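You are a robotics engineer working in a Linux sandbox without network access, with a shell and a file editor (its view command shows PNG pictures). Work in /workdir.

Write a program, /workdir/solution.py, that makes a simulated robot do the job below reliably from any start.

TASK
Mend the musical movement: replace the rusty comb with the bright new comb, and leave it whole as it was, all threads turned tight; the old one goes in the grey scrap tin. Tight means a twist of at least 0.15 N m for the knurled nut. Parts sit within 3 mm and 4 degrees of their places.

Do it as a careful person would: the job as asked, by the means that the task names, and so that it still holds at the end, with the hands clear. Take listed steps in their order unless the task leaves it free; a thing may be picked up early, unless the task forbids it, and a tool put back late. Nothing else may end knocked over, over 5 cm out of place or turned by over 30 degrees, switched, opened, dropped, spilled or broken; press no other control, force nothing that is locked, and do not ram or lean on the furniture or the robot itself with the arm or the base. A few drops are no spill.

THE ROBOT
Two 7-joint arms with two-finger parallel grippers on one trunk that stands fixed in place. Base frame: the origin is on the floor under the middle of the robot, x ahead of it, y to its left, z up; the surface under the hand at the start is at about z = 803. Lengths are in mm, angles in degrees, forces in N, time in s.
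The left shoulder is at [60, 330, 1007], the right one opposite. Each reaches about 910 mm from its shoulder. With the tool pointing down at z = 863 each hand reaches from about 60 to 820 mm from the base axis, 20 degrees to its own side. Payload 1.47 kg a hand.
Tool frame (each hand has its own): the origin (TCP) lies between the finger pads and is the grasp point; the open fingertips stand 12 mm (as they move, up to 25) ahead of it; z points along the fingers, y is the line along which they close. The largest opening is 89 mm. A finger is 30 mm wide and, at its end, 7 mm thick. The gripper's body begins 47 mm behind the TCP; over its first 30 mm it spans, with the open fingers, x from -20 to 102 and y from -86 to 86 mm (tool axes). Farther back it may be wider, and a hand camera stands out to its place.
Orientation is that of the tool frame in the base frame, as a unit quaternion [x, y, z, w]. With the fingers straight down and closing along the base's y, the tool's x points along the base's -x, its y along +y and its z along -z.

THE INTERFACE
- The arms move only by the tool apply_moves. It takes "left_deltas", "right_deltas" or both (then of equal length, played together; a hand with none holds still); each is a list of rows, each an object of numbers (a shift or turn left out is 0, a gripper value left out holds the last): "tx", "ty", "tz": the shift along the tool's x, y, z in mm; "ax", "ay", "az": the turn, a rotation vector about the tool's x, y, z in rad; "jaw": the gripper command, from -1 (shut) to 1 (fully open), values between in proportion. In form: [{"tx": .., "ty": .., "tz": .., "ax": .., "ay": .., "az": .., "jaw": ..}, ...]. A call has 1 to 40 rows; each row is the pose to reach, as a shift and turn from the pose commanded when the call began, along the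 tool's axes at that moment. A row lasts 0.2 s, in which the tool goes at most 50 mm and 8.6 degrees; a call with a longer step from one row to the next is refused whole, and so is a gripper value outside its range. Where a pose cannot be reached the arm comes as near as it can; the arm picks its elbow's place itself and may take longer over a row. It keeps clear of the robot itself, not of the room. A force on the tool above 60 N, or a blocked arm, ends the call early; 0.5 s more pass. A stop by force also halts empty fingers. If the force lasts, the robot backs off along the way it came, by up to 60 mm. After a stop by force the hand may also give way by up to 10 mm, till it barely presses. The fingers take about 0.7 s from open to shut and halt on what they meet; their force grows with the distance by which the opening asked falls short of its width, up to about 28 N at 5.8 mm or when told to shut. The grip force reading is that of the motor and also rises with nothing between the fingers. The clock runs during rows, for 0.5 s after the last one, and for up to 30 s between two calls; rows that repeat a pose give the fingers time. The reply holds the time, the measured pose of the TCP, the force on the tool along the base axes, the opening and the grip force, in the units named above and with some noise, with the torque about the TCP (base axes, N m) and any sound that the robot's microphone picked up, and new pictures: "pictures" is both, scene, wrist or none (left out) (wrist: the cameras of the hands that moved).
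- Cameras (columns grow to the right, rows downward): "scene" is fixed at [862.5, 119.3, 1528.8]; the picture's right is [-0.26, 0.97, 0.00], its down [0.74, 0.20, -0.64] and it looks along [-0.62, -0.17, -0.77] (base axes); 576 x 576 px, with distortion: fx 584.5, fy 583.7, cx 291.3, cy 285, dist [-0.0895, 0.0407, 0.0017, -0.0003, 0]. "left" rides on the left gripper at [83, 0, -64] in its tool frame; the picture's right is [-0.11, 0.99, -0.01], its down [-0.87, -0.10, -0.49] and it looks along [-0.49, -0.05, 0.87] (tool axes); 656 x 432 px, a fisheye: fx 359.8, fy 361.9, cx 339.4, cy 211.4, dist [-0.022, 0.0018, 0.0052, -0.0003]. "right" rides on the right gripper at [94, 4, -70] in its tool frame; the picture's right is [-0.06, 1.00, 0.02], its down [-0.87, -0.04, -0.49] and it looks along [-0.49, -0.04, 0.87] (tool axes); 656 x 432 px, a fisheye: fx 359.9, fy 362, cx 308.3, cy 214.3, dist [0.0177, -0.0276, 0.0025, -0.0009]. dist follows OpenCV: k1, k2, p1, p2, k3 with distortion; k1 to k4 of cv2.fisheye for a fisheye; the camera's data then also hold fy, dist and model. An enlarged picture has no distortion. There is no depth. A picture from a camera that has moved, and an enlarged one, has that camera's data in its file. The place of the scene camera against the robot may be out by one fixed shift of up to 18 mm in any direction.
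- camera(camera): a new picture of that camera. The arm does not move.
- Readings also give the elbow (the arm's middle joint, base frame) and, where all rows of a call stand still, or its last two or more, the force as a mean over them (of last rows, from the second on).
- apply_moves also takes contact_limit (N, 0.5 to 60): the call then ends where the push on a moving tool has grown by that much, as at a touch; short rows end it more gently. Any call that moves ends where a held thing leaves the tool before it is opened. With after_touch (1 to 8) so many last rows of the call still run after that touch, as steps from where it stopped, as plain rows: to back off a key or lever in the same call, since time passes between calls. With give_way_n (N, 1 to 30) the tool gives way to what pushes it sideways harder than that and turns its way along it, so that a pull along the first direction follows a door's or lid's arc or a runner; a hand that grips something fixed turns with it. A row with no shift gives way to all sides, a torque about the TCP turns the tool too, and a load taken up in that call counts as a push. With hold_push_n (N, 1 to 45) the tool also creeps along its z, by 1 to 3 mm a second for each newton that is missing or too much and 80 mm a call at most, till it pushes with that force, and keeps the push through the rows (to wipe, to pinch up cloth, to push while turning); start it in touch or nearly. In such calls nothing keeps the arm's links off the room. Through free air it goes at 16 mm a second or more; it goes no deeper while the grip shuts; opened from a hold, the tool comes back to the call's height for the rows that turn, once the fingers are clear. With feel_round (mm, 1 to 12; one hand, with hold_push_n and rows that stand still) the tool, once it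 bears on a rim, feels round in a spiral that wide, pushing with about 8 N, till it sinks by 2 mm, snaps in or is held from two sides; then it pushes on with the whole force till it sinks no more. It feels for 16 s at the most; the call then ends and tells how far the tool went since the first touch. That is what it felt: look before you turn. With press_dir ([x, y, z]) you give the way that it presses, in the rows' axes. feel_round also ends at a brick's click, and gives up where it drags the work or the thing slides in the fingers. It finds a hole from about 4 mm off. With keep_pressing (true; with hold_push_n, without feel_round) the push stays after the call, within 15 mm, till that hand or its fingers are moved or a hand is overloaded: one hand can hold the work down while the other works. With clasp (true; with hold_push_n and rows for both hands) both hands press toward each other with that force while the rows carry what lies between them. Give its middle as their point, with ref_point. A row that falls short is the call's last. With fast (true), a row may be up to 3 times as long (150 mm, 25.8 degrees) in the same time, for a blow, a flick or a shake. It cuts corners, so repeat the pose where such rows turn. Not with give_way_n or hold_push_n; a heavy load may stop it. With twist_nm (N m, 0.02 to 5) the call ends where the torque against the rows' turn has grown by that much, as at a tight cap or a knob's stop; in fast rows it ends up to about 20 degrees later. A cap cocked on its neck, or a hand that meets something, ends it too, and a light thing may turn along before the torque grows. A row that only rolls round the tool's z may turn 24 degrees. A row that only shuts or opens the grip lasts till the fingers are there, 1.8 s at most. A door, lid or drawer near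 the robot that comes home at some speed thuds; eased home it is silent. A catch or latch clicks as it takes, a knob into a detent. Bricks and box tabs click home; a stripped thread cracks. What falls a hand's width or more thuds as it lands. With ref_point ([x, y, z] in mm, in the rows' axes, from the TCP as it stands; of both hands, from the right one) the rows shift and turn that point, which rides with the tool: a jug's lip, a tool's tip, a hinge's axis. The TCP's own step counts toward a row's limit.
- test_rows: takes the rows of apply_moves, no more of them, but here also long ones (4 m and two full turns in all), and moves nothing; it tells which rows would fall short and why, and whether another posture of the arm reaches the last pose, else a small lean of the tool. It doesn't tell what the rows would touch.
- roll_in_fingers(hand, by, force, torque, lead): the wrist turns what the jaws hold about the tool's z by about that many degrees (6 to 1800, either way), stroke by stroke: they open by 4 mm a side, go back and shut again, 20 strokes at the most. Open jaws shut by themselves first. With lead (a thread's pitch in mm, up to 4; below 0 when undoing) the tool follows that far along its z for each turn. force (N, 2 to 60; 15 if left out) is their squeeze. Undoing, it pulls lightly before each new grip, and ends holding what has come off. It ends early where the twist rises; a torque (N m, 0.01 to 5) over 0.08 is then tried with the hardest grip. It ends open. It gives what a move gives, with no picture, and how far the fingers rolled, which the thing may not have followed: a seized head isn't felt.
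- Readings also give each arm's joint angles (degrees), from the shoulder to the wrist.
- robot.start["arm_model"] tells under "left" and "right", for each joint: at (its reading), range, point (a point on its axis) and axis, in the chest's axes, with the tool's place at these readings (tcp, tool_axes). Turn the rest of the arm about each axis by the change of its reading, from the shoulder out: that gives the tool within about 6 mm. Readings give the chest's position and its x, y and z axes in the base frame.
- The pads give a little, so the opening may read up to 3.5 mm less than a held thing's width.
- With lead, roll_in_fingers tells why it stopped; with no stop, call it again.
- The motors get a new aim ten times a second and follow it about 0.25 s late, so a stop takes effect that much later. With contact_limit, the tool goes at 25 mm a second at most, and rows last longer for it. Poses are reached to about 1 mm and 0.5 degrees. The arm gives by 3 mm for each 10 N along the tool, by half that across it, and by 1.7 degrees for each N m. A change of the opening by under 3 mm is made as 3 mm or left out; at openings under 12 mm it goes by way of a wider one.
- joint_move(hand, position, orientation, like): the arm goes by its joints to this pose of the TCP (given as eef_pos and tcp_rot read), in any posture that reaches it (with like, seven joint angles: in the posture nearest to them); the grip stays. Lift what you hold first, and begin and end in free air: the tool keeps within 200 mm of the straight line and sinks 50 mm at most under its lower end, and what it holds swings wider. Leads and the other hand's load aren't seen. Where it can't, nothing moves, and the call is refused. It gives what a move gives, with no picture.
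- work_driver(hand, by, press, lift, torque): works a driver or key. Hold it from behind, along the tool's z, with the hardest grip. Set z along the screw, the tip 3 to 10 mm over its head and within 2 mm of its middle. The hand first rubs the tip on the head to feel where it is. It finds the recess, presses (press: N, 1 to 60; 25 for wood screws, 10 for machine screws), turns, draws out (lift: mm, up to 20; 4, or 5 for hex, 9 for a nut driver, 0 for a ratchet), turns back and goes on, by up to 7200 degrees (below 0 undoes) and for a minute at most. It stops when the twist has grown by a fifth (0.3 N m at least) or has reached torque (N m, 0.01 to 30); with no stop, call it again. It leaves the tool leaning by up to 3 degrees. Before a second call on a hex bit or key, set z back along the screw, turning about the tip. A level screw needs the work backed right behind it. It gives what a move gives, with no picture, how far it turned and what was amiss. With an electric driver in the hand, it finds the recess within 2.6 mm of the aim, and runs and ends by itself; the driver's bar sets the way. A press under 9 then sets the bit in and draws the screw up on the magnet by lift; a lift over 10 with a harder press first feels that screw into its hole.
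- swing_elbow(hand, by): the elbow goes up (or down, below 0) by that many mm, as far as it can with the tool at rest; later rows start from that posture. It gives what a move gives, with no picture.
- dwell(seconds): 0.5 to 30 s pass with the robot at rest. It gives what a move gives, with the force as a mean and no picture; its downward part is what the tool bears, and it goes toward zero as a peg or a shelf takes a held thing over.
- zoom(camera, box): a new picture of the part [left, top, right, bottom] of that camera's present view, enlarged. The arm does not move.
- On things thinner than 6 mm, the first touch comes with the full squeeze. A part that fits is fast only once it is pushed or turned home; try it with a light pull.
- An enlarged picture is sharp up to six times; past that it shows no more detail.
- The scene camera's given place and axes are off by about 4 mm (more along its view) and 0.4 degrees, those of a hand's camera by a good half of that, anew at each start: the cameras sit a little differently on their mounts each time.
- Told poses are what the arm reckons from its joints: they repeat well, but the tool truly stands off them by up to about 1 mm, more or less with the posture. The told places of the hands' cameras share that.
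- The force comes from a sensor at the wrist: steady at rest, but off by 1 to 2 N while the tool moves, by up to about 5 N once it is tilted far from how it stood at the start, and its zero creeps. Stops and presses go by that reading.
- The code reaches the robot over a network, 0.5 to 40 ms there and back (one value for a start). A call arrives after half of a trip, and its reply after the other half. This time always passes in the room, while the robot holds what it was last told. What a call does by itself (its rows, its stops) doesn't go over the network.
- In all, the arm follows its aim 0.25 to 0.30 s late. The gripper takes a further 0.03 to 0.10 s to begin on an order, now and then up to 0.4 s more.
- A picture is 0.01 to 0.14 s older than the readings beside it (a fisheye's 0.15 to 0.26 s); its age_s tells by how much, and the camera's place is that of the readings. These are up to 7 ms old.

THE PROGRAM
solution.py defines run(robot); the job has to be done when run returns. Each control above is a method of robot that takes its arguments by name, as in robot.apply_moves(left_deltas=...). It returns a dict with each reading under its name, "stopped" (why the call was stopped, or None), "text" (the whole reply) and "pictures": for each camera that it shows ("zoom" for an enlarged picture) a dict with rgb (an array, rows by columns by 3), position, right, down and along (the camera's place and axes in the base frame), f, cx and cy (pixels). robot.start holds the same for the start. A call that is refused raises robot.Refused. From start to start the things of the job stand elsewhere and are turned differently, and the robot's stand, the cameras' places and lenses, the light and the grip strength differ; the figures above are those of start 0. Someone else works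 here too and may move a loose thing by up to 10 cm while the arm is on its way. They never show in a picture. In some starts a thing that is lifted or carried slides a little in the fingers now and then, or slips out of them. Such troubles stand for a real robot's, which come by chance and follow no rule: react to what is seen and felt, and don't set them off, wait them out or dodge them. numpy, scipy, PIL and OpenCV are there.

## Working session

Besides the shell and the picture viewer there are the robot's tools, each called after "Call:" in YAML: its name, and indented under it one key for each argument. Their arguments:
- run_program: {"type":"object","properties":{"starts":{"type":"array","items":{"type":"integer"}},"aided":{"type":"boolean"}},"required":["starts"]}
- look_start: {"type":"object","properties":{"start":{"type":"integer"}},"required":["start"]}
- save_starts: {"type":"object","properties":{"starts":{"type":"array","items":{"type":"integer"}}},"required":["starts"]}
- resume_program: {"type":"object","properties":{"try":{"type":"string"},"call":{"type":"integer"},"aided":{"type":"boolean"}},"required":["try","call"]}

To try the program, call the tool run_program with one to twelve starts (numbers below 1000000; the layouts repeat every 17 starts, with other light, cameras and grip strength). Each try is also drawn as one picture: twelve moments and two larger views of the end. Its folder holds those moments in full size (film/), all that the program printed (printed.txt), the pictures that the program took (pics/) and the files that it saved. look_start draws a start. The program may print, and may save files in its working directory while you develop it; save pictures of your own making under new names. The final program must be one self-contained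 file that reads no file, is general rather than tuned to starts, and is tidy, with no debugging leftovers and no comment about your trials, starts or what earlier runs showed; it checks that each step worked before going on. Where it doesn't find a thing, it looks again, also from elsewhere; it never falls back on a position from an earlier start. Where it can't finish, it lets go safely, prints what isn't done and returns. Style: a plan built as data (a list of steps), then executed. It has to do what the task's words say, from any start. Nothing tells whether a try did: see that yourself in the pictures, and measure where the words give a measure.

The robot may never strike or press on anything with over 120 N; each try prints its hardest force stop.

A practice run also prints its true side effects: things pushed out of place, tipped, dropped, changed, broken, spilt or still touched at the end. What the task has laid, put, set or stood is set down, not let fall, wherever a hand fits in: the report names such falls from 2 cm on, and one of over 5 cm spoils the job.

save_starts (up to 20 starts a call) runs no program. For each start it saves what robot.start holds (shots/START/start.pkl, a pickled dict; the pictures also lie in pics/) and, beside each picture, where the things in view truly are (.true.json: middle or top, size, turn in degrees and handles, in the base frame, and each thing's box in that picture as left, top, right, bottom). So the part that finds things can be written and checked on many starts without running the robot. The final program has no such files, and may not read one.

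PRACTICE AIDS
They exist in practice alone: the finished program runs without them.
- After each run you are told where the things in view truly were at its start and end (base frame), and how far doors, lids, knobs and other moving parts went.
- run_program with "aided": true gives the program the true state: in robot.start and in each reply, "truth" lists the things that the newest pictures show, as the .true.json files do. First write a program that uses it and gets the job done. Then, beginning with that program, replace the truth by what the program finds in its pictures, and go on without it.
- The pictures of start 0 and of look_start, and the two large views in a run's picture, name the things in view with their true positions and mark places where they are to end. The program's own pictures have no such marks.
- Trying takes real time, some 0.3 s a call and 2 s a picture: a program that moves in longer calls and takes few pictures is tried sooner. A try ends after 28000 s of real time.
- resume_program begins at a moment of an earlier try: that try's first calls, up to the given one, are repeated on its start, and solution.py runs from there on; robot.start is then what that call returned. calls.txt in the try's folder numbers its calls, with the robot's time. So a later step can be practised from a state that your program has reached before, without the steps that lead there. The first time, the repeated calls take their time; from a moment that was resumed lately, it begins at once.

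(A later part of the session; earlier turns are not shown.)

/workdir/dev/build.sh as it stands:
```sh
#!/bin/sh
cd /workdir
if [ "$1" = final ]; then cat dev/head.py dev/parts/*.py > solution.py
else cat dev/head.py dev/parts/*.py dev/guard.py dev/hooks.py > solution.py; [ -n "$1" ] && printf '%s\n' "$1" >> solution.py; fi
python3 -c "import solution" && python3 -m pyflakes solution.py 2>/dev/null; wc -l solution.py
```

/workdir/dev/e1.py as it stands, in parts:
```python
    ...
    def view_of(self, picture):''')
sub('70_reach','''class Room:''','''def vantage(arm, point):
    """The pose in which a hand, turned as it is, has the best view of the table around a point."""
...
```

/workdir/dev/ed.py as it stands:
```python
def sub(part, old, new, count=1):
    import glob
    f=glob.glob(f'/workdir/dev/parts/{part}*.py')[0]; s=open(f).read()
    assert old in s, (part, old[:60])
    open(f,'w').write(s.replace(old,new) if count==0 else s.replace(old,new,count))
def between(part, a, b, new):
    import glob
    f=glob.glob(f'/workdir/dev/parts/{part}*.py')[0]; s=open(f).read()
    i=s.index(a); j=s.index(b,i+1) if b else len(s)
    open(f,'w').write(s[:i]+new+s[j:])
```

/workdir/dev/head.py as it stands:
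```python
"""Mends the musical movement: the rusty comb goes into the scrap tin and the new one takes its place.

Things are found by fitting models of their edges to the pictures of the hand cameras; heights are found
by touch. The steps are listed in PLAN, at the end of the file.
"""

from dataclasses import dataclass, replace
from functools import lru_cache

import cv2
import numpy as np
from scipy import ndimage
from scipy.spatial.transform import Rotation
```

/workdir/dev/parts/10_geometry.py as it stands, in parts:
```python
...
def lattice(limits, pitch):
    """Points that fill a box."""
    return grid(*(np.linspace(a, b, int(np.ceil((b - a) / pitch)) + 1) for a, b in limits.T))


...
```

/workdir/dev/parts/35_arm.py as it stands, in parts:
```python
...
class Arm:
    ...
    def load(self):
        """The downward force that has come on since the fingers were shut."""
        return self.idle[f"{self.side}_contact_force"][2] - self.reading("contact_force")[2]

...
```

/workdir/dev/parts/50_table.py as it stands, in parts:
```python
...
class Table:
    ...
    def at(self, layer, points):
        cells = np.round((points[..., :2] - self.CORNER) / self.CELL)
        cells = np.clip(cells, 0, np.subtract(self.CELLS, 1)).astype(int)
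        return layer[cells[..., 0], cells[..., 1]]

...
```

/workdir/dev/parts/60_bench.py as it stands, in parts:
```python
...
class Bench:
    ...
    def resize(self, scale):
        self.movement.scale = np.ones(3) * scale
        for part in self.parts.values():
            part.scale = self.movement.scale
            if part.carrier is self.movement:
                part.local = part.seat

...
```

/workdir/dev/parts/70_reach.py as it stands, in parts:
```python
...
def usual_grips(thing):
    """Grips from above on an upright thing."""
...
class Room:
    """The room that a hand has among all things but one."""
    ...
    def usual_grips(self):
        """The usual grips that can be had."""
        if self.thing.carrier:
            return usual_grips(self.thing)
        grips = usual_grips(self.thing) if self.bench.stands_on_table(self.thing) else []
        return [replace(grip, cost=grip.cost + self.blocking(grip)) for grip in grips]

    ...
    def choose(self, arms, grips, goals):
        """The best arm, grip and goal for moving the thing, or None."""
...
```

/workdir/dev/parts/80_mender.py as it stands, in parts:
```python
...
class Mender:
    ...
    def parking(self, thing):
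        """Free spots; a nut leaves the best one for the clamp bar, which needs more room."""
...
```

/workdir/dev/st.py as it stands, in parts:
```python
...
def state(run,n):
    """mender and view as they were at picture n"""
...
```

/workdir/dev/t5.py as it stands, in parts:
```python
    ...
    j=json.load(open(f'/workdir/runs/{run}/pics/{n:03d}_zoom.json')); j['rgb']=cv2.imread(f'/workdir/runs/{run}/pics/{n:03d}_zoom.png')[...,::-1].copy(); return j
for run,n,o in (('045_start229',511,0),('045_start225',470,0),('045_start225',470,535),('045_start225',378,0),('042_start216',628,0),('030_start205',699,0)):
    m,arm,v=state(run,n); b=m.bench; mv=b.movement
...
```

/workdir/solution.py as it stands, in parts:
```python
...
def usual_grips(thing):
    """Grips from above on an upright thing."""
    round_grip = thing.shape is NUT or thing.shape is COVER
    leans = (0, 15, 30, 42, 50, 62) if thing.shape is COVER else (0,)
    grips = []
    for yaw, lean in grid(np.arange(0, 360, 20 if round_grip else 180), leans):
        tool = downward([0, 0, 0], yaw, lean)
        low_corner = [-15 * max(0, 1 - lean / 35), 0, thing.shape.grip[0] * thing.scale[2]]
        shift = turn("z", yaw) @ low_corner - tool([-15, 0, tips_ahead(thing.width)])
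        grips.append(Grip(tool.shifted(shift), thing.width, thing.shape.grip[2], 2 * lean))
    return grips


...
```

```bash
cd /workdir/dev; cat > t6.py <<'E'
from st import *
for run,n in (('045_start229',38),('045_start225',36),('046_start225',36),('046_start195',None)):
    import glob
    n=n or int(sorted(glob.glob(f'../runs/{run}/rec/03[5-9].pkl'))[-1][-7:-4])
    m,arm,v=state(run,n); b=m.bench; cv=b.parts['cover']; room=Room(b,cv); goals=m.parking(cv)
    for k in (0,3,6,12,25):
        gs=[replace(g,cost=g.cost+k*max(0,g.cost/2-42)) for g in usual_grips(cv)]
        a,g,goal=room.choose(m.arms,gs,goals)
        sole=lattice(cv.limits*[1,1,0],13)
        print(run,k,a.side,round((goal@g.tool).tilt),goal.p,round(goal.yaw),'rim',b.table.at(b.table.firm,goal(sole)).min().round())
E
sh build.sh 'CALLS, SECS = 1300, 3600' >/dev/null; python3 t6.py
```

```text
045_start229 0 left 62 [870.    72.   807.12] -72 rim 38.0
045_start229 3 left 42 [888.   108.   807.12] -168 rim 43.0
045_start229 6 left 42 [888.   108.   807.12] -168 rim 43.0
045_start229 12 left 42 [888.   108.   807.12] -168 rim 43.0
045_start229 25 left 42 [888.   108.   807.12] -168 rim 43.0
045_start225 0 right 42 [ 918.   -258.    794.81] 116 rim 46.0
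045_start225 3 right 42 [ 918.   -258.    794.81] 116 rim 46.0
045_start225 6 right 42 [ 918.   -258.    794.81] 116 rim 46.0
045_start225 12 right 42 [ 918.   -258.    794.81] 116 rim 46.0
045_start225 25 right 42 [ 918.   -258.    794.81] 116 rim 46.0
046_start225 0 right 62 [ 948.   -240.    794.81] 164 rim 46.0
046_start225 3 right 42 [ 900.   -348.    794.81] -148 rim 25.0
046_start225 6 right 42 [ 900.   -348.    794.81] -148 rim 25.0
046_start225 12 right 42 [ 900.   -348.    794.81] -148 rim 25.0
046_start225 25 right 42 [ 900.   -348.    794.81] -148 rim 25.0
046_start195 0 left 62 [864.    54.   807.61] -72 rim 50.0
046_start195 3 left 50 [864.    60.   807.61] -72 rim 44.0
046_start195 6 left 42 [870.    54.   807.61] -84 rim 51.0
046_start195 12 left 42 [870.    54.   807.61] -84 rim 51.0
046_start195 25 left 42 [870.    54.   807.61] -84 rim 51.0
```

```bash
cd /workdir/dev; python3 - <<'E'
from ed import *
sub('70_reach','thing.shape.grip[2], 2 * lean))','thing.shape.grip[2], 2 * lean + 6 * max(0, lean - 42)))')
E
sh build.sh final; cp ../solution.py final_047.py; cp -r parts parts_047; awk 'length>120' ../solution.py
```

```text
2112 solution.py
```

Call:
run_program:
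  starts: [235,236,237,238,239,240,241,242,243,244,245,246]

```text
start 235: the program ran to its end; ended at 1070 s after 546 calls; force stops 0; side effects: none; picture: runs/047_start235/film.png
truly, at the start (base frame, mm): bright new comb middle [367.0, 65.0, 803.0], turned 149.0 degrees; brass clamp bar middle [591.0, -31.0, 851.0], turned 164.0 degrees; clear dust cover middle [584.0, -53.0, 859.0], turned 164.0 degrees; knurled nut middle [616.0, -38.0, 862.0], turned -169.0 degrees; knurled nut middle [566.0, -24.0, 861.0], turned -66.0 degrees; rusty comb middle [588.0, -40.0, 841.0], turned 164.0 degrees; scrap tin top [388.0, -46.0, 801.0], turned -180.0 degrees; lighter trigger middle [384.0, -215.0, 828.0], slid to -0.0 (shut 0.0, open 3.0); long gas lighter middle [353.0, -209.0, 809.0], turned 168.0 degrees; grey scrap tin middle [388.0, -46.0, 807.0], turned -180.0 degrees; candle snuffer middle [388.0, -306.0, 814.0], turned 177.0 degrees; plant jug middle [591.0, -226.0, 858.0], turned -68.0 degrees; pillar candle middle [412.0, -407.0, 847.0], turned 145.0 degrees; musical movement middle [584.0, -53.0, 831.0], turned 164.0 degrees; music box crank middle [603.0, -278.0, 822.0], turned to -0.0 degrees (shut 0.0, open 360.0)
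truly, at the end (base frame, mm): bright new comb middle [588.0, -42.0, 841.0], turned 164.0 degrees; brass clamp bar middle [591.0, -32.0, 850.0], turned 164.0 degrees; clear dust cover middle [584.0, -55.0, 859.0], turned 164.0 degrees; knurled nut middle [615.0, -39.0, 861.0], turned 67.0 degrees; knurled nut middle [565.0, -25.0, 861.0], turned 62.0 degrees; rusty comb middle [393.0, -54.0, 807.0], turned -172.0 degrees; scrap tin top [388.0, -47.0, 801.0], turned -180.0 degrees; pillar candle middle [412.0, -407.0, 847.0], turned 145.0 degrees; pillar candle middle [297.0, -511.0, 831.0], turned 156.0 degrees; candle snuffer middle [388.0, -306.0, 814.0], turned 177.0 degrees; lighter trigger middle [384.0, -215.0, 828.0], slid to -0.0 (shut 0.0, open 3.0); long gas lighter middle [353.0, -209.0, 809.0], turned 168.0 degrees
truly, parts that move: lighter trigger slides from 0 (shut) to 3 (open) mm: -0 at the start, -0 to -0 on the way, -0 at the end; music box crank turns from 0 (shut) to 360 (open) degrees: -0 at the start, -0 to -0 on the way, -0 at the end; music box lid turns from 0 (shut) to 100 (open) degrees: -0 at the start, -0 to -0 on the way, -0 at the end; typewriter stop key slides from 0 (shut) to 12 (open) mm: -0 at the start, -0 to -0 on the way, -0 at the end; typewriter P key slides from 0 (shut) to 12 (open) mm: -0 at the start, -0 to -0 on the way, -0 at the end; typewriter L key slides from 0 (shut) to 12 (open) mm: -0 at the start, -0 to -0 on the way, -0 at the end; typewriter comma key slides from 0 (shut) to 12 (open) mm: -0 at the start, -0 to -0 on the way, -0 at the end; typewriter 0 key slides from 0 (shut) to 12 (open) mm: -0 at the start, -0 to -0 on the way, -0 at the end
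put the rusty comb in the tin: the rusty comb slipped out of the fingers
The movement is mended.

start 236: the program ran to its end; ended at 964 s after 522 calls; force stops 0; side effects: none; picture: runs/047_start236/film.png
truly, at the start (base frame, mm): bright new comb middle [378.0, 29.0, 810.0], turned -30.0 degrees; brass clamp bar middle [598.0, -38.0, 857.0], turned -176.0 degrees; clear dust cover middle [600.0, -61.0, 865.0], turned -176.0 degrees; knurled nut middle [624.0, -36.0, 867.0], turned -176.0 degrees; knurled nut middle [572.0, -40.0, 867.0], turned -176.0 degrees; rusty comb middle [599.0, -48.0, 848.0], turned -176.0 degrees; scrap tin top [392.0, -99.0, 808.0], turned 174.0 degrees; lighter trigger middle [418.0, -237.0, 834.0], slid to -0.0 (shut 0.0, open 3.0); long gas lighter middle [387.0, -239.0, 816.0], turned -177.0 degrees; grey scrap tin middle [392.0, -99.0, 815.0], turned 174.0 degrees; candle snuffer middle [405.0, -337.0, 823.0], turned 159.0 degrees; plant jug middle [597.0, -268.0, 864.0], turned -58.0 degrees; musical movement middle [600.0, -61.0, 837.0], turned -176.0 degrees
truly, at the end (base frame, mm): bright new comb middle [598.0, -48.0, 848.0], turned -175.0 degrees; brass clamp bar middle [597.0, -38.0, 857.0], turned -176.0 degrees; clear dust cover middle [598.0, -63.0, 865.0], turned -175.0 degrees; knurled nut middle [623.0, -36.0, 867.0], turned 123.0 degrees; knurled nut middle [571.0, -40.0, 867.0], turned -163.0 degrees; rusty comb middle [395.0, -108.0, 813.0], turned 174.0 degrees; scrap tin top [392.0, -99.0, 808.0], turned 174.0 degrees; pillar candle middle [269.0, -523.0, 837.0], turned 137.0 degrees; pillar candle middle [485.0, -484.0, 851.0], turned 110.0 degrees; candle snuffer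 middle [405.0, -337.0, 823.0], turned 159.0 degrees; lighter trigger middle [418.0, -237.0, 834.0], slid to -0.0 (shut 0.0, open 3.0); long gas lighter middle [387.0, -239.0, 816.0], turned -177.0 degrees; plant jug middle [597.0, -268.0, 864.0], turned -58.0 degrees
truly, parts that move: lighter trigger slides from 0 (shut) to 3 (open) mm: -0 at the start, -0 to -0 on the way, -0 at the end; music box crank turns from 0 (shut) to 360 (open) degrees: -0 at the start, -0 to -0 on the way, -0 at the end; music box lid turns from 0 (shut) to 100 (open) degrees: -0 at the start, -0 to -0 on the way, -0 at the end; typewriter stop key slides from 0 (shut) to 12 (open) mm: -0 at the start, -0 to -0 on the way, -0 at the end; typewriter comma key slides from 0 (shut) to 12 (open) mm: -0 at the start, -0 to -0 on the way, -0 at the end; typewriter space bar slides from 0 (shut) to 10 (open) mm: -0 at the start, -0 to -0 on the way, -0 at the end; typewriter N key slides from 0 (shut) to 12 (open) mm: -0 at the start, -0 to -0 on the way, -0 at the end
The movement is mended.

start 237: the program ran to its end; ended at 880 s after 465 calls; force stops 0; side effects: none; picture: runs/047_start237/film.png
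truly, at the start (base frame, mm): bright new comb middle [492.0, 68.0, 815.0], turned -25.0 degrees; brass clamp bar middle [678.0, -26.0, 864.0], turned 154.0 degrees; clear dust cover middle [668.0, -48.0, 873.0], turned 154.0 degrees; knurled nut middle [703.0, -38.0, 876.0], turned -159.0 degrees; knurled nut middle [654.0, -15.0, 876.0], turned 49.0 degrees; rusty comb middle [674.0, -36.0, 854.0], turned 154.0 degrees; scrap tin top [470.0, -28.0, 813.0], turned 161.0 degrees; grey scrap tin middle [470.0, -28.0, 819.0], turned 161.0 degrees; lighter trigger middle [483.0, -214.0, 839.0], slid to -0.0 (shut 0.0, open 3.0); long gas lighter middle [453.0, -203.0, 821.0], turned 161.0 degrees; candle snuffer middle [476.0, -306.0, 826.0], turned 166.0 degrees; pillar candle middle [358.0, -429.0, 841.0], turned -143.0 degrees; pillar candle middle [492.0, -427.0, 857.0], turned -163.0 degrees; plant jug middle [644.0, -232.0, 869.0], turned -146.0 degrees; musical movement middle [668.0, -48.0, 844.0], turned 154.0 degrees
truly, at the end (base frame, mm): bright new comb middle [655.0, -43.0, 854.0], turned 163.0 degrees; brass clamp bar middle [658.0, -34.0, 864.0], turned 163.0 degrees; clear dust cover middle [650.0, -58.0, 873.0], turned 163.0 degrees; knurled nut middle [683.0, -42.0, 875.0], turned 176.0 degrees; knurled nut middle [631.0, -26.0, 875.0], turned -49.0 degrees; rusty comb middle [473.0, -33.0, 818.0], turned 161.0 degrees; scrap tin top [470.0, -28.0, 813.0], turned 161.0 degrees; pillar candle middle [358.0, -429.0, 841.0], turned -143.0 degrees; pillar candle middle [492.0, -427.0, 857.0], turned -163.0 degrees; candle snuffer middle [476.0, -306.0, 826.0], turned 166.0 degrees; lighter trigger middle [483.0, -214.0, 839.0], slid to -0.0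 (shut 0.0, open 3.0); long gas lighter middle [453.0, -203.0, 821.0], turned 161.0 degrees
truly, parts that move: lighter trigger slides from 0 (shut) to 3 (open) mm: -0 at the start, -0 to -0 on the way, -0 at the end; music box crank turns from 0 (shut) to 360 (open) degrees: -0 at the start, -0 to -0 on the way, -0 at the end; music box lid turns from 0 (shut) to 100 (open) degrees: -0 at the start, -0 to -0 on the way, -0 at the end; typewriter stop key slides from 0 (shut) to 12 (open) mm: -0 at the start, -0 to -0 on the way, -0 at the end; typewriter P key slides from 0 (shut) to 12 (open) mm: -0 at the start, -0 to -0 on the way, -0 at the end; typewriter L key slides from 0 (shut) to 12 (open) mm: -0 at the start, -0 to -0 on the way, -0 at the end; typewriter comma key slides from 0 (shut) to 12 (open) mm: -0 at the start, -0 to -0 on the way, -0 at the end; typewriter O key slides from 0 (shut) to 12 (open) mm: -0 at the start, -0 to -0 on the way, -0 at the end
The movement is mended.

start 238: the program ran to its end; ended at 900 s after 484 calls; force stops 0; side effects: none; picture: runs/047_start238/film.png
truly, at the start (base frame, mm): bright new comb middle [331.0, -24.0, 808.0], turned -134.0 degrees; brass clamp bar middle [527.0, 48.0, 857.0], turned -136.0 degrees; clear dust cover middle [543.0, 31.0, 865.0], turned -136.0 degrees; knurled nut middle [546.0, 66.0, 867.0], turned -136.0 degrees; knurled nut middle [508.0, 29.0, 867.0], turned -136.0 degrees; rusty comb middle [534.0, 41.0, 847.0], turned -136.0 degrees; scrap tin top [407.0, -115.0, 807.0], turned -156.0 degrees; lighter trigger middle [528.0, -201.0, 833.0], slid to -0.0 (shut 0.0, open 3.0); long gas lighter middle [507.0, -224.0, 815.0], turned -132.0 degrees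; grey scrap tin middle [407.0, -115.0, 814.0], turned -156.0 degrees; candle snuffer middle [593.0, -287.0, 821.0], turned -123.0 degrees; pillar candle middle [617.0, -389.0, 840.0], turned -149.0 degrees; plant jug middle [719.0, -94.0, 863.0], turned -83.0 degrees; musical movement middle [543.0, 31.0, 837.0], turned -136.0 degrees; pillar candle middle [763.0, -328.0, 850.0], turned -136.0 degrees; music box crank middle [783.0, -21.0, 827.0], turned to -0.0 degrees (shut 0.0, open 360.0)
truly, at the end (base frame, mm): bright new comb middle [533.0, 42.0, 847.0], turned -136.0 degrees; brass clamp bar middle [525.0, 48.0, 857.0], turned -136.0 degrees; clear dust cover middle [542.0, 32.0, 865.0], turned -136.0 degrees; knurled nut middle [545.0, 67.0, 867.0], turned -121.0 degrees; knurled nut middle [506.0, 30.0, 867.0], turned 151.0 degrees; rusty comb middle [411.0, -117.0, 812.0], turned -156.0 degrees; scrap tin top [407.0, -115.0, 807.0], turned -156.0 degrees; pillar candle middle [617.0, -389.0, 840.0], turned -149.0 degrees
truly, parts that move: lighter trigger slides from 0 (shut) to 3 (open) mm: -0 at the start, -0 to -0 on the way, -0 at the end; music box crank turns from 0 (shut) to 360 (open) degrees: -0 at the start, -0 to -0 on the way, -0 at the end; music box lid turns from 0 (shut) to 100 (open) degrees: -0 at the start, -0 to -0 on the way, -0 at the end; typewriter stop key slides from 0 (shut) to 12 (open) mm: -0 at the start, -0 to -0 on the way, -0 at the end; typewriter P key slides from 0 (shut) to 12 (open) mm: -0 at the start, -0 to -0 on the way, -0 at the end; typewriter L key slides from 0 (shut) to 12 (open) mm: -0 at the start, -0 to -0 on the way, -0 at the end; typewriter 0 key slides from 0 (shut) to 12 (open) mm: -0 at the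 start, -0 to -0 on the way, -0 at the end
put the rusty comb in the tin: the rusty comb slipped out of the fingers
The movement is mended.

start 239: the program ran to its end; ended at 887 s after 472 calls; force stops 0; side effects: none; picture: runs/047_start239/film.png
truly, at the start (base frame, mm): bright new comb middle [590.0, -138.0, 806.0], turned 130.0 degrees; brass clamp bar middle [597.0, 102.0, 856.0], turned -78.0 degrees; clear dust cover middle [621.0, 107.0, 865.0], turned -78.0 degrees; knurled nut middle [591.0, 129.0, 867.0], turned -78.0 degrees; knurled nut middle [603.0, 75.0, 868.0], turned -1.0 degrees; rusty comb middle [607.0, 104.0, 846.0], turned -78.0 degrees; scrap tin top [683.0, -64.0, 804.0], turned -80.0 degrees; musical movement middle [621.0, 107.0, 836.0], turned -78.0 degrees; grey scrap tin middle [683.0, -64.0, 811.0], turned -80.0 degrees
truly, at the end (base frame, mm): bright new comb middle [605.0, 105.0, 846.0], turned -79.0 degrees; brass clamp bar middle [595.0, 102.0, 856.0], turned -79.0 degrees; clear dust cover middle [620.0, 107.0, 865.0], turned -79.0 degrees; knurled nut middle [590.0, 130.0, 867.0], turned -75.0 degrees; knurled nut middle [601.0, 76.0, 867.0], turned -59.0 degrees; rusty comb middle [668.0, -72.0, 810.0], turned 100.0 degrees; scrap tin top [683.0, -64.0, 804.0], turned -80.0 degrees
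truly, parts that move: lighter trigger slides from 0 (shut) to 3 (open) mm: -0 at the start, -0 to -0 on the way, -0 at the end; music box lid turns from 0 (shut) to 100 (open) degrees: -0 at the start, -0 to -0 on the way, -0 at the end; music box crank turns from 0 (shut) to 360 (open) degrees: -0 at the start, -0 to -0 on the way, -0 at the end; typewriter P key slides from 0 (shut) to 11 (open) mm: -0 at the start, -0 to -0 on the way, -0 at the end; typewriter 0 key slides from 0 (shut) to 11 (open) mm: -0 at the start, -0 to -0 on the way, -0 at the end; typewriter stop key slides from 0 (shut) to 11 (open) mm: -0 at the start, -0 to -0 on the way, -0 at the end; typewriter L key slides from 0 (shut) to 11 (open) mm: -0 at the start, -0 to -0 on the way, -0 at the end; typewriter O key slides from 0 (shut) to 11 (open) mm: -0 at the start, -0 to -0 on the way, -0 at the end
The movement is mended.

start 240: the program ran to its end; ended at 953 s after 498 calls; force stops 0; side effects: none; picture: runs/047_start240/film.png
truly, at the start (base frame, mm): bright new comb middle [497.0, 59.0, 811.0], turned -177.0 degrees; brass clamp bar middle [539.0, -29.0, 859.0], turned -179.0 degrees; clear dust cover middle [539.0, -52.0, 867.0], turned -179.0 degrees; knurled nut middle [564.0, -28.0, 871.0], turned -59.0 degrees; knurled nut middle [513.0, -29.0, 869.0], turned -179.0 degrees; rusty comb middle [539.0, -38.0, 849.0], turned -179.0 degrees; scrap tin top [345.0, -70.0, 810.0], turned -172.0 degrees; lighter trigger middle [384.0, -237.0, 836.0], slid to -0.0 (shut 0.0, open 3.0); long gas lighter middle [352.0, -237.0, 818.0], turned -180.0 degrees; candle snuffer middle [403.0, -325.0, 825.0], turned -173.0 degrees; plant jug middle [603.0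, -230.0, 866.0], turned -77.0 degrees; grey scrap tin middle [345.0, -70.0, 816.0], turned -172.0 degrees; pillar candle middle [522.0, -407.0, 855.0], turned 180.0 degrees; musical movement middle [539.0, -52.0, 839.0], turned -179.0 degrees; music box crank middle [615.0, -291.0, 830.0], turned to -0.0 degrees (shut 0.0, open 360.0); pillar candle middle [334.0, -512.0, 842.0], turned -119.0 degrees
truly, at the end (base frame, mm): bright new comb middle [538.0, -38.0, 849.0], turned -178.0 degrees; brass clamp bar middle [538.0, -29.0, 859.0], turned -179.0 degrees; clear dust cover middle [538.0, -52.0, 867.0], turned -179.0 degrees; knurled nut middle [563.0, -28.0, 869.0], turned 74.0 degrees; knurled nut middle [511.0, -29.0, 869.0], turned 4.0 degrees; rusty comb middle [352.0, -76.0, 815.0], turned -171.0 degrees; scrap tin top [346.0, -74.0, 810.0], turned -172.0 degrees; pillar candle middle [334.0, -512.0, 842.0], turned -119.0 degrees; candle snuffer middle [403.0, -325.0, 825.0], turned -173.0 degrees; pillar candle middle [522.0, -407.0, 855.0], turned 180.0 degrees; lighter trigger middle [384.0, -237.0, 836.0], slid to -0.0 (shut 0.0, open 3.0); long gas lighter middle [352.0, -237.0, 818.0], turned -180.0 degrees
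truly, parts that move: lighter trigger slides from 0 (shut) to 3 (open) mm: -0 at the start, -0 to -0 on the way, -0 at the end; music box crank turns from 0 (shut) to 360 (open) degrees: -0 at the start, -0 to -0 on the way, -0 at the end; music box lid turns from 0 (shut) to 100 (open) degrees: -0 at the start, -0 to -0 on the way, -0 at the end; typewriter stop key slides from 0 (shut) to 11 (open) mm: -0 at the start, -0 to -0 on the way, -0 at the end; typewriter P key slides from 0 (shut) to 11 (open) mm: -0 at the start, -0 to -0 on the way, -0 at the end; typewriter L key slides from 0 (shut) to 11 (open) mm: -0 at the start, -0 to -0 on the way, -0 at the end; typewriter 0 key slides from 0 (shut) to 11 (open) mm: -0 at the start, -0 to -0 on the way, -0 at the end; typewriter comma key slides from 0 (shut) to 11 (open) mm: -0 at the start, -0 to -0 on the way, -0 at the end
The movement is mended.

start 241: the program ran to its end; ended at 898 s after 474 calls; force stops 0; side effects: none; picture: runs/047_start241/film.png
truly, at the start (base frame, mm): bright new comb middle [357.0, -69.0, 805.0], turned 51.0 degrees; brass clamp bar middle [554.0, -139.0, 854.0], turned -173.0 degrees; clear dust cover middle [557.0, -163.0, 862.0], turned -173.0 degrees; knurled nut middle [581.0, -136.0, 865.0], turned 121.0 degrees; knurled nut middle [528.0, -142.0, 864.0], turned -173.0 degrees; rusty comb middle [555.0, -149.0, 844.0], turned -173.0 degrees; scrap tin top [351.0, -179.0, 803.0], turned 173.0 degrees; lighter trigger middle [381.0, -290.0, 829.0], slid to -0.0 (shut 0.0, open 3.0); long gas lighter middle [351.0, -282.0, 811.0], turned 166.0 degrees; candle snuffer middle [361.0, -436.0, 818.0], turned 147.0 degrees; plant jug middle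 [553.0, -383.0, 859.0], turned -75.0 degrees; pillar candle middle [360.0, -555.0, 847.0], turned -162.0 degrees; grey scrap tin middle [351.0, -179.0, 810.0], turned 173.0 degrees; pillar candle middle [277.0, -550.0, 837.0], turned -152.0 degrees; musical movement middle [557.0, -163.0, 834.0], turned -173.0 degrees; music box crank middle [641.0, -418.0, 823.0], turned to -0.0 degrees (shut 0.0, open 360.0)
truly, at the end (base frame, mm): bright new comb middle [555.0, -150.0, 844.0], turned -173.0 degrees; brass clamp bar middle [554.0, -140.0, 854.0], turned -173.0 degrees; clear dust cover middle [557.0, -163.0, 862.0], turned -173.0 degrees; knurled nut middle [580.0, -136.0, 864.0], turned 66.0 degrees; knurled nut middle [527.0, -143.0, 864.0], turned 137.0 degrees; rusty comb middle [355.0, -186.0, 809.0], turned -174.0 degrees; scrap tin top [352.0, -179.0, 803.0], turned 173.0 degrees; pillar candle middle [360.0, -555.0, 847.0], turned -162.0 degrees; pillar candle middle [277.0, -550.0, 837.0], turned -152.0 degrees; candle snuffer middle [361.0, -436.0, 818.0], turned 147.0 degrees; lighter trigger middle [381.0, -290.0, 829.0], slid to -0.0 (shut 0.0, open 3.0); long gas lighter middle [351.0, -282.0, 811.0], turned 166.0 degrees; plant jug middle [553.0, -383.0, 859.0], turned -75.0 degrees; grey scrap tin middle [352.0, -179.0, 810.0], turned 173.0 degrees
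truly, parts that move: lighter trigger slides from 0 (shut) to 3 (open) mm: -0 at the start, -0 to -0 on the way, -0 at the end; music box crank turns from 0 (shut) to 360 (open) degrees: -0 at the start, -0 to -0 on the way, -0 at the end; music box lid turns from 0 (shut) to 100 (open) degrees: -0 at the start, -0 to -0 on the way, -0 at the end
The movement is mended.

start 242: the program ran to its end; ended at 995 s after 524 calls; force stops 0; side effects: none; picture: runs/047_start242/film.png
truly, at the start (base frame, mm): bright new comb middle [636.0, -98.0, 801.0], turned 4.0 degrees; brass clamp bar middle [597.0, -190.0, 851.0], turned 152.0 degrees; clear dust cover middle [586.0, -211.0, 860.0], turned 152.0 degrees; knurled nut middle [622.0, -202.0, 863.0], turned 38.0 degrees; knurled nut middle [573.0, -177.0, 861.0], turned 152.0 degrees; rusty comb middle [592.0, -199.0, 841.0], turned 152.0 degrees; scrap tin top [374.0, -134.0, 798.0], turned 169.0 degrees; lighter trigger middle [383.0, -301.0, 825.0], slid to -0.0 (shut 0.0, open 3.0); long gas lighter middle [352.0, -295.0, 807.0], turned 168.0 degrees; grey scrap tin middle [374.0, -134.0, 805.0], turned 169.0 degrees; candle snuffer middle [381.0, -403.0, 812.0], turned 141.0 degrees; plant jug middle [540.0, -418.0, 855.0], turned -115.0 degrees; musical movement middle [586.0, -211.0, 830.0], turned 152.0 degrees; pillar candle middle [361.0, -545.0, 845.0], turned 143.0 degrees; music box crank middle [580.0, -478.0, 818.0], turned to -0.0 degrees (shut 0.0, open 360.0); pillar candle middle [250.0, -592.0, 828.0], turned 141.0 degrees
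truly, at the end (base frame, mm): bright new comb middle [592.0, -197.0, 841.0], turned 153.0 degrees; brass clamp bar middle [596.0, -188.0, 851.0], turned 152.0 degrees; clear dust cover middle [584.0, -211.0, 860.0], turned 153.0 degrees; knurled nut middle [620.0, -201.0, 861.0], turned 164.0 degrees; knurled nut middle [571.0, -176.0, 861.0], turned 85.0 degrees; rusty comb middle [370.0, -141.0, 804.0], turned 170.0 degrees; scrap tin top [374.0, -134.0, 798.0], turned 169.0 degrees; pillar candle middle [361.0, -545.0, 845.0], turned 143.0 degrees; lighter trigger middle [383.0, -301.0, 825.0], slid to -0.0 (shut 0.0, open 3.0); candle snuffer middle [381.0, -403.0, 812.0], turned 141.0 degrees; pillar candle middle [250.0, -592.0, 828.0], turned 141.0 degrees; long gas lighter middle [352.0, -295.0, 807.0], turned 168.0 degrees; plant jug middle [540.0, -418.0, 855.0], turned -115.0 degrees; music box crank middle [580.0, -478.0, 818.0], turned to -0.0 degrees (shut 0.0, open 360.0)
truly, parts that move: lighter trigger slides from 0 (shut) to 3 (open) mm: -0 at the start, -0 to -0 on the way, -0 at the end; music box crank turns from 0 (shut) to 360 (open) degrees: -0 at the start, -0 to -0 on the way, -0 at the end; music box lid turns from 0 (shut) to 100 (open) degrees: -0 at the start, -0 to -0 on the way, -0 at the end; typewriter carriage slides from 0 (shut) to 137 (open) mm: 0 at the start, 0 to 0 on the way, 0 at the end; typewriter P key slides from 0 (shut) to 12 (open) mm: -0 at the start, -0 to -0 on the way, -0 at the end; typewriter 0 key slides from 0 (shut) to 12 (open) mm: -0 at the start, -0 to -0 on the way, -0 at the end; typewriter O key slides from 0 (shut) to 12 (open) mm: -0 at the start, -0 to -0 on the way, -0 at the end; typewriter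 L key slides from 0 (shut) to 12 (open) mm: -0 at the start, -0 to -0 on the way, -0 at the end
The movement is mended.

start 243: the program ran to its end; ended at 994 s after 513 calls; force stops 0; side effects: none; picture: runs/047_start243/film.png
truly, at the start (base frame, mm): bright new comb middle [559.0, 122.0, 812.0], turned -136.0 degrees; brass clamp bar middle [596.0, 23.0, 862.0], turned -135.0 degrees; clear dust cover middle [614.0, 6.0, 870.0], turned -135.0 degrees; knurled nut middle [615.0, 43.0, 872.0], turned -135.0 degrees; knurled nut middle [577.0, 4.0, 873.0], turned 69.0 degrees; rusty comb middle [604.0, 16.0, 852.0], turned -135.0 degrees; scrap tin top [469.0, -141.0, 810.0], turned 133.0 degrees; grey scrap tin middle [469.0, -141.0, 817.0], turned 133.0 degrees; lighter trigger middle [575.0, -235.0, 837.0], slid to -0.0 (shut 0.0, open 3.0); long gas lighter middle [554.0, -259.0, 818.0], turned -131.0 degrees; musical movement middle [614.0, 6.0, 841.0], turned -135.0 degrees
truly, at the end (base frame, mm): bright new comb middle [604.0, 18.0, 852.0], turned -135.0 degrees; brass clamp bar middle [597.0, 24.0, 862.0], turned -135.0 degrees; clear dust cover middle [613.0, 8.0, 870.0], turned -134.0 degrees; knurled nut middle [615.0, 43.0, 872.0], turned 110.0 degrees; knurled nut middle [577.0, 5.0, 872.0], turned 114.0 degrees; rusty comb middle [470.0, -141.0, 816.0], turned -47.0 degrees; scrap tin top [469.0, -141.0, 810.0], turned 133.0 degrees
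truly, parts that move: lighter trigger slides from 0 (shut) to 3 (open) mm: -0 at the start, -0 to -0 on the way, -0 at the end; music box lid turns from 0 (shut) to 100 (open) degrees: -0 at the start, -0 to -0 on the way, -0 at the end; music box crank turns from 0 (shut) to 360 (open) degrees: -0 at the start, -0 to -0 on the way, -0 at the end; typewriter stop key slides from 0 (shut) to 11 (open) mm: -0 at the start, -0 to -0 on the way, -0 at the end; typewriter comma key slides from 0 (shut) to 11 (open) mm: -0 at the start, -0 to -0 on the way, -0 at the end; typewriter L key slides from 0 (shut) to 11 (open) mm: -0 at the start, -0 to -0 on the way, -0 at the end; typewriter P key slides from 0 (shut) to 11 (open) mm: -0 at the start, -0 to -0 on the way, -0 at the end; typewriter M key slides from 0 (shut) to 11 (open) mm: -0 at the start, -0 to -0 on the way, -0 at the end
The movement is mended.

start 244: the program ran to its end; ended at 847 s after 451 calls; force stops 0; side effects: none; picture: runs/047_start244/film.png
truly, at the start (base frame, mm): bright new comb middle [373.0, 141.0, 803.0], turned -92.0 degrees; brass clamp bar middle [571.0, 115.0, 853.0], turned -158.0 degrees; clear dust cover middle [580.0, 92.0, 861.0], turned -158.0 degrees; knurled nut middle [596.0, 125.0, 865.0], turned -167.0 degrees; knurled nut middle [545.0, 105.0, 864.0], turned 68.0 degrees; rusty comb middle [574.0, 105.0, 843.0], turned -158.0 degrees; scrap tin top [385.0, 13.0, 801.0], turned 175.0 degrees; lighter trigger middle [437.0, -72.0, 827.0], slid to -0.0 (shut 0.0, open 3.0); long gas lighter middle [406.0, -79.0, 809.0], turned -168.0 degrees; grey scrap tin middle [385.0, 13.0, 808.0], turned 175.0 degrees; plant jug middle [605.0,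 -67.0, 857.0], turned -99.0 degrees; candle snuffer middle [475.0, -221.0, 816.0], turned -158.0 degrees; pillar candle middle [530.0, -296.0, 851.0], turned -155.0 degrees; musical movement middle [580.0, 92.0, 832.0], turned -158.0 degrees; music box crank middle [679.0, -208.0, 821.0], turned to -0.0 degrees (shut 0.0, open 360.0); music box lid middle [756.0, -120.0, 874.0], turned to -0.0 degrees (shut 0.0, open 100.0)
truly, at the end (base frame, mm): bright new comb middle [574.0, 107.0, 843.0], turned -157.0 degrees; brass clamp bar middle [570.0, 116.0, 853.0], turned -158.0 degrees; clear dust cover middle [580.0, 93.0, 861.0], turned -158.0 degrees; knurled nut middle [595.0, 126.0, 863.0], turned 134.0 degrees; knurled nut middle [544.0, 105.0, 863.0], turned 130.0 degrees; rusty comb middle [381.0, 10.0, 807.0], turned 175.0 degrees; scrap tin top [385.0, 13.0, 801.0], turned 175.0 degrees; pillar candle middle [442.0, -428.0, 832.0], turned -133.0 degrees; pillar candle middle [530.0, -296.0, 851.0], turned -155.0 degrees; candle snuffer middle [475.0, -221.0, 816.0], turned -158.0 degrees
truly, parts that move: lighter trigger slides from 0 (shut) to 3 (open) mm: -0 at the start, -0 to -0 on the way, -0 at the end; music box crank turns from 0 (shut) to 360 (open) degrees: -0 at the start, -0 to -0 on the way, -0 at the end; music box lid turns from 0 (shut) to 100 (open) degrees: -0 at the start, -0 to -0 on the way, -0 at the end; typewriter space bar slides from 0 (shut) to 10 (open) mm: -0 at the start, -0 to -0 on the way, -0 at the end; typewriter V key slides from 0 (shut) to 12 (open) mm: -0 at the start, -0 to -0 on the way, -0 at the end; typewriter C key slides from 0 (shut) to 12 (open) mm: -0 at the start, -0 to -0 on the way, -0 at the end
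The movement is mended.

start 245: the program ran to its end; ended at 981 s after 507 calls; force stops 0; side effects: none; picture: runs/047_start245/film.png
truly, at the start (base frame, mm): bright new comb middle [508.0, -32.0, 806.0], turned -118.0 degrees; brass clamp bar middle [643.0, 76.0, 856.0], turned -113.0 degrees; clear dust cover middle [666.0, 67.0, 865.0], turned -113.0 degrees; knurled nut middle [654.0, 102.0, 867.0], turned -180.0 degrees; knurled nut middle [633.0, 51.0, 867.0], turned -113.0 degrees; rusty comb middle [652.0, 73.0, 846.0], turned -113.0 degrees; scrap tin top [587.0, -126.0, 804.0], turned 46.0 degrees; grey scrap tin middle [587.0, -126.0, 811.0], turned 46.0 degrees; musical movement middle [666.0, 67.0, 836.0], turned -113.0 degrees; lighter trigger middle [722.0, -191.0, 831.0], slid to -0.0 (shut 0.0, open 3.0)
truly, at the end (base frame, mm): bright new comb middle [652.0, 73.0, 846.0], turned -112.0 degrees; brass clamp bar middle [642.0, 76.0, 856.0], turned -113.0 degrees; clear dust cover middle [665.0, 68.0, 865.0], turned -113.0 degrees; knurled nut middle [652.0, 102.0, 867.0], turned -155.0 degrees; knurled nut middle [631.0, 52.0, 867.0], turned -141.0 degrees; rusty comb middle [575.0, -127.0, 810.0], turned 47.0 degrees; scrap tin top [587.0, -126.0, 804.0], turned 46.0 degrees
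truly, parts that move: lighter trigger slides from 0 (shut) to 3 (open) mm: -0 at the start, -0 to -0 on the way, -0 at the end; music box crank turns from 0 (shut) to 360 (open) degrees: -0 at the start, -0 to -0 on the way, -0 at the end; music box lid turns from 0 (shut) to 100 (open) degrees: -0 at the start, -0 to -0 on the way, -0 at the end; typewriter stop key slides from 0 (shut) to 12 (open) mm: -0 at the start, -0 to -0 on the way, -0 at the end; typewriter comma key slides from 0 (shut) to 12 (open) mm: -0 at the start, -0 to -0 on the way, -0 at the end; typewriter L key slides from 0 (shut) to 12 (open) mm: -0 at the start, -0 to -0 on the way, -0 at the end; typewriter M key slides from 0 (shut) to 12 (open) mm: -0 at the start, -0 to -0 on the way, -0 at the end
The movement is mended.

start 246: the program ran to its end; ended at 1032 s after 508 calls; force stops 0; side effects: none; picture: runs/047_start246/film.png
truly, at the start (base frame, mm): bright new comb middle [448.0, 48.0, 813.0], turned 7.0 degrees; brass clamp bar middle [675.0, 58.0, 862.0], turned -156.0 degrees; clear dust cover middle [685.0, 36.0, 871.0], turned -156.0 degrees; knurled nut middle [700.0, 69.0, 873.0], turned -156.0 degrees; knurled nut middle [651.0, 47.0, 873.0], turned 174.0 degrees; rusty comb middle [679.0, 49.0, 853.0], turned -156.0 degrees; scrap tin top [506.0, -73.0, 811.0], turned -171.0 degrees; lighter trigger middle [521.0, -193.0, 837.0], slid to -0.0 (shut 0.0, open 3.0); grey scrap tin middle [506.0, -73.0, 818.0], turned -171.0 degrees; long gas lighter middle [489.0, -198.0, 819.0], turned -170.0 degrees; musical movement middle [685.0, 36.0, 842.0], turned -156.0 degrees; candle snuffer middle [614.0, -303.0, 824.0], turned -156.0 degrees
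truly, at the end (base frame, mm): bright new comb middle [665.0, 52.0, 853.0], turned -157.0 degrees; brass clamp bar middle [661.0, 62.0, 862.0], turned -158.0 degrees; clear dust cover middle [671.0, 39.0, 871.0], turned -158.0 degrees; knurled nut middle [686.0, 72.0, 873.0], turned 50.0 degrees; knurled nut middle [636.0, 51.0, 873.0], turned 93.0 degrees; rusty comb middle [501.0, -69.0, 817.0], turned -170.0 degrees; scrap tin top [506.0, -72.0, 811.0], turned -170.0 degrees; lighter trigger middle [521.0, -193.0, 837.0], slid to -0.0 (shut 0.0, open 3.0)
truly, parts that move: lighter trigger slides from 0 (shut) to 3 (open) mm: -0 at the start, -0 to -0 on the way, -0 at the end; music box crank turns from 0 (shut) to 360 (open) degrees: -0 at the start, -0 to -0 on the way, -0 at the end; music box lid turns from 0 (shut) to 100 (open) degrees: -0 at the start, -0 to -0 on the way, -0 at the end; typewriter space bar slides from 0 (shut) to 10 (open) mm: -0 at the start, -0 to -0 on the way, -0 at the end; typewriter B key slides from 0 (shut) to 12 (open) mm: -0 at the start, -0 to -0 on the way, -0 at the end
put the rusty comb in the tin: the rusty comb slipped out of the fingers
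The movement is mended.
```

View /workdir/runs/047_start235/film.png

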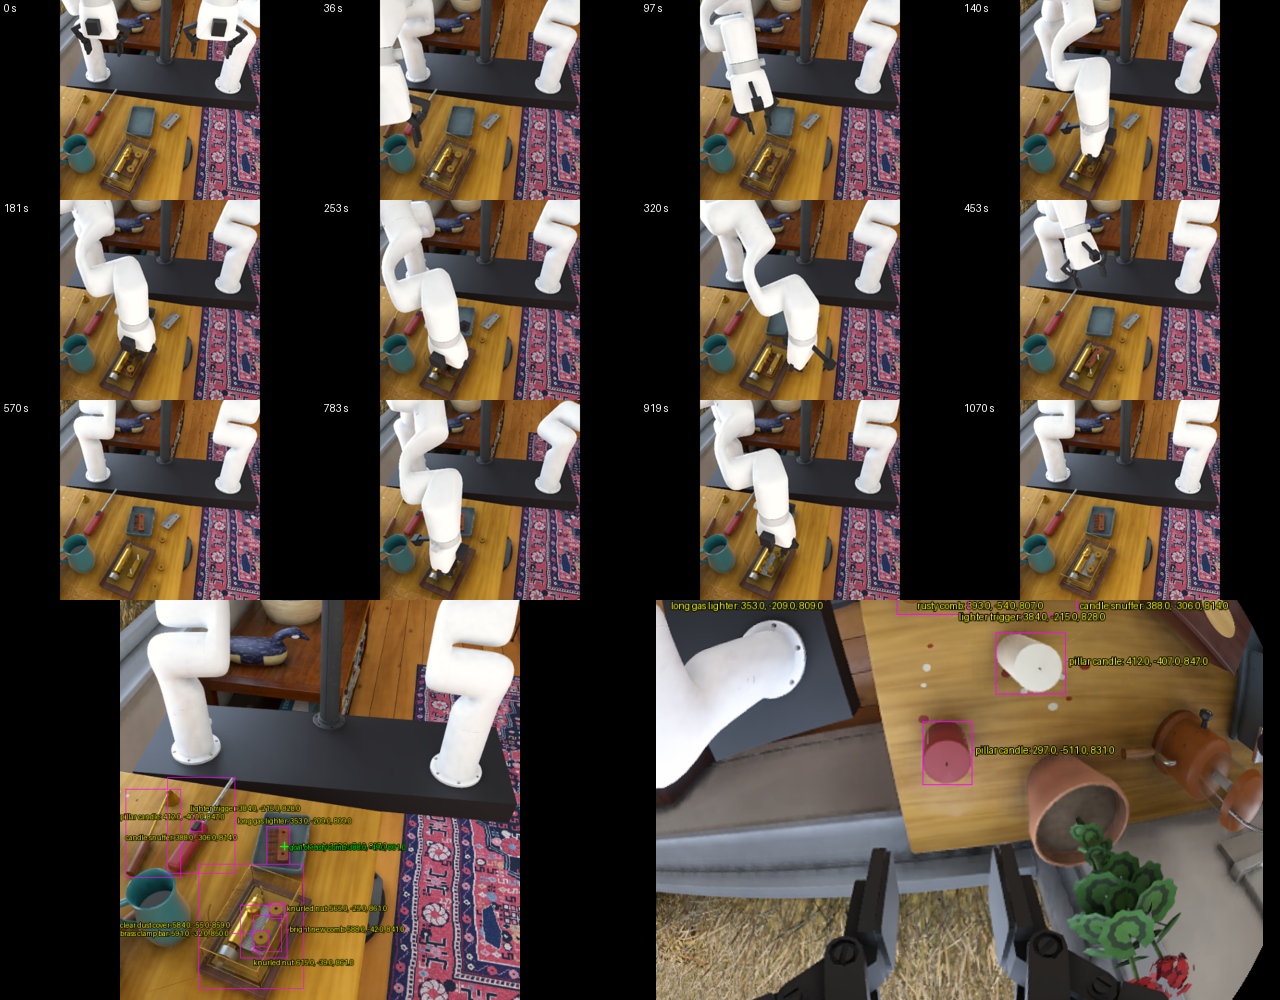

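```bash
cd /workdir; python3 - <<'E'
import json,glob,cv2,numpy as np
rows=[]
for s in (235,238,246):
    fs=sorted(glob.glob(f'runs/047_start{s}/pics/*_zoom.png'))
    J=[json.load(open(f[:-4]+'.json')) for f in fs]
    # first look_round: straight-down view followed by two 30 deg views
    k=[i for i in range(3,len(fs)-2) if J[i]['along'][2]<-0.99 and abs(J[i+1]['along'][2]+0.87)<0.03 and abs(J[i+2]['along'][2]+0.87)<0.03 and np.dot(J[i+1]['along'][:2],J[i+2]['along'][:2])<-0.2]
    print(s,[fs[i][-12:-9] for i in k])
    i=k[0]
    rows.append(np.hstack([cv2.resize(cv2.imread(fs[j]),(300,300)) for j in (i-2,i-1,i,i+1)]))
cv2.imwrite('dev/v.png',np.vstack(rows))
E
```

```text
235 []Traceback (most recent call last):
  File "<stdin>", line 9, in <module>
IndexError: list index out of range
```

View /workdir/dev/v.png

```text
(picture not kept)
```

```bash
cd /workdir; python3 - <<'E'
import json,glob,cv2,numpy as np
rows=[]
for s in (235,238,246):
    fs=sorted(glob.glob(f'runs/047_start{s}/pics/*_zoom.png'))
    J=[json.load(open(f[:-4]+'.json')) for f in fs]
    down=[i for i in range(len(fs)) if J[i]['along'][2]<-0.99 and int(fs[i][-12:-9])>100]
    print(s,[(fs[i][-12:-9],np.round(J[i]['position']).tolist()) for i in down])
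    i=down[1]
    rows.append(np.hstack([cv2.resize(cv2.imread(fs[j]),(240,240)) for j in range(i-2,i+4)]))
cv2.imwrite('dev/v.png',np.vstack(rows))
E
```

```text
235 [('220', [388.0, -46.0, 1097.0]), ('235', [524.0, -46.0, 1042.0]), ('245', [558.0, -46.0, 1042.0]), ('254', [388.0, -47.0, 1097.0]), ('284', [391.0, -46.0, 1042.0]), ('294', [393.0, -55.0, 1042.0]), ('302', [387.0, -47.0, 1098.0]), ('329', [660.0, 36.0, 1097.0]), ('352', [366.0, 54.0, 1042.0]), ('362', [366.0, 54.0, 1042.0])]
238 [('229', [408.0, -114.0, 1103.0]), ('247', [533.0, 41.0, 1049.0]), ('257', [532.0, 40.0, 1048.0]), ('270', [406.0, -115.0, 1103.0]), ('290', [406.0, -116.0, 1103.0])]
246 [('242', [507.0, -71.0, 1108.0]), ('264', [544.0, -44.0, 1053.0]), ('274', [537.0, -48.0, 1053.0]), ('282', [507.0, -72.0, 1108.0]), ('306', [502.0, -68.0, 1053.0]), ('319', [502.0, -69.0, 1067.0]), ('328', [506.0, -72.0, 1108.0])]
```

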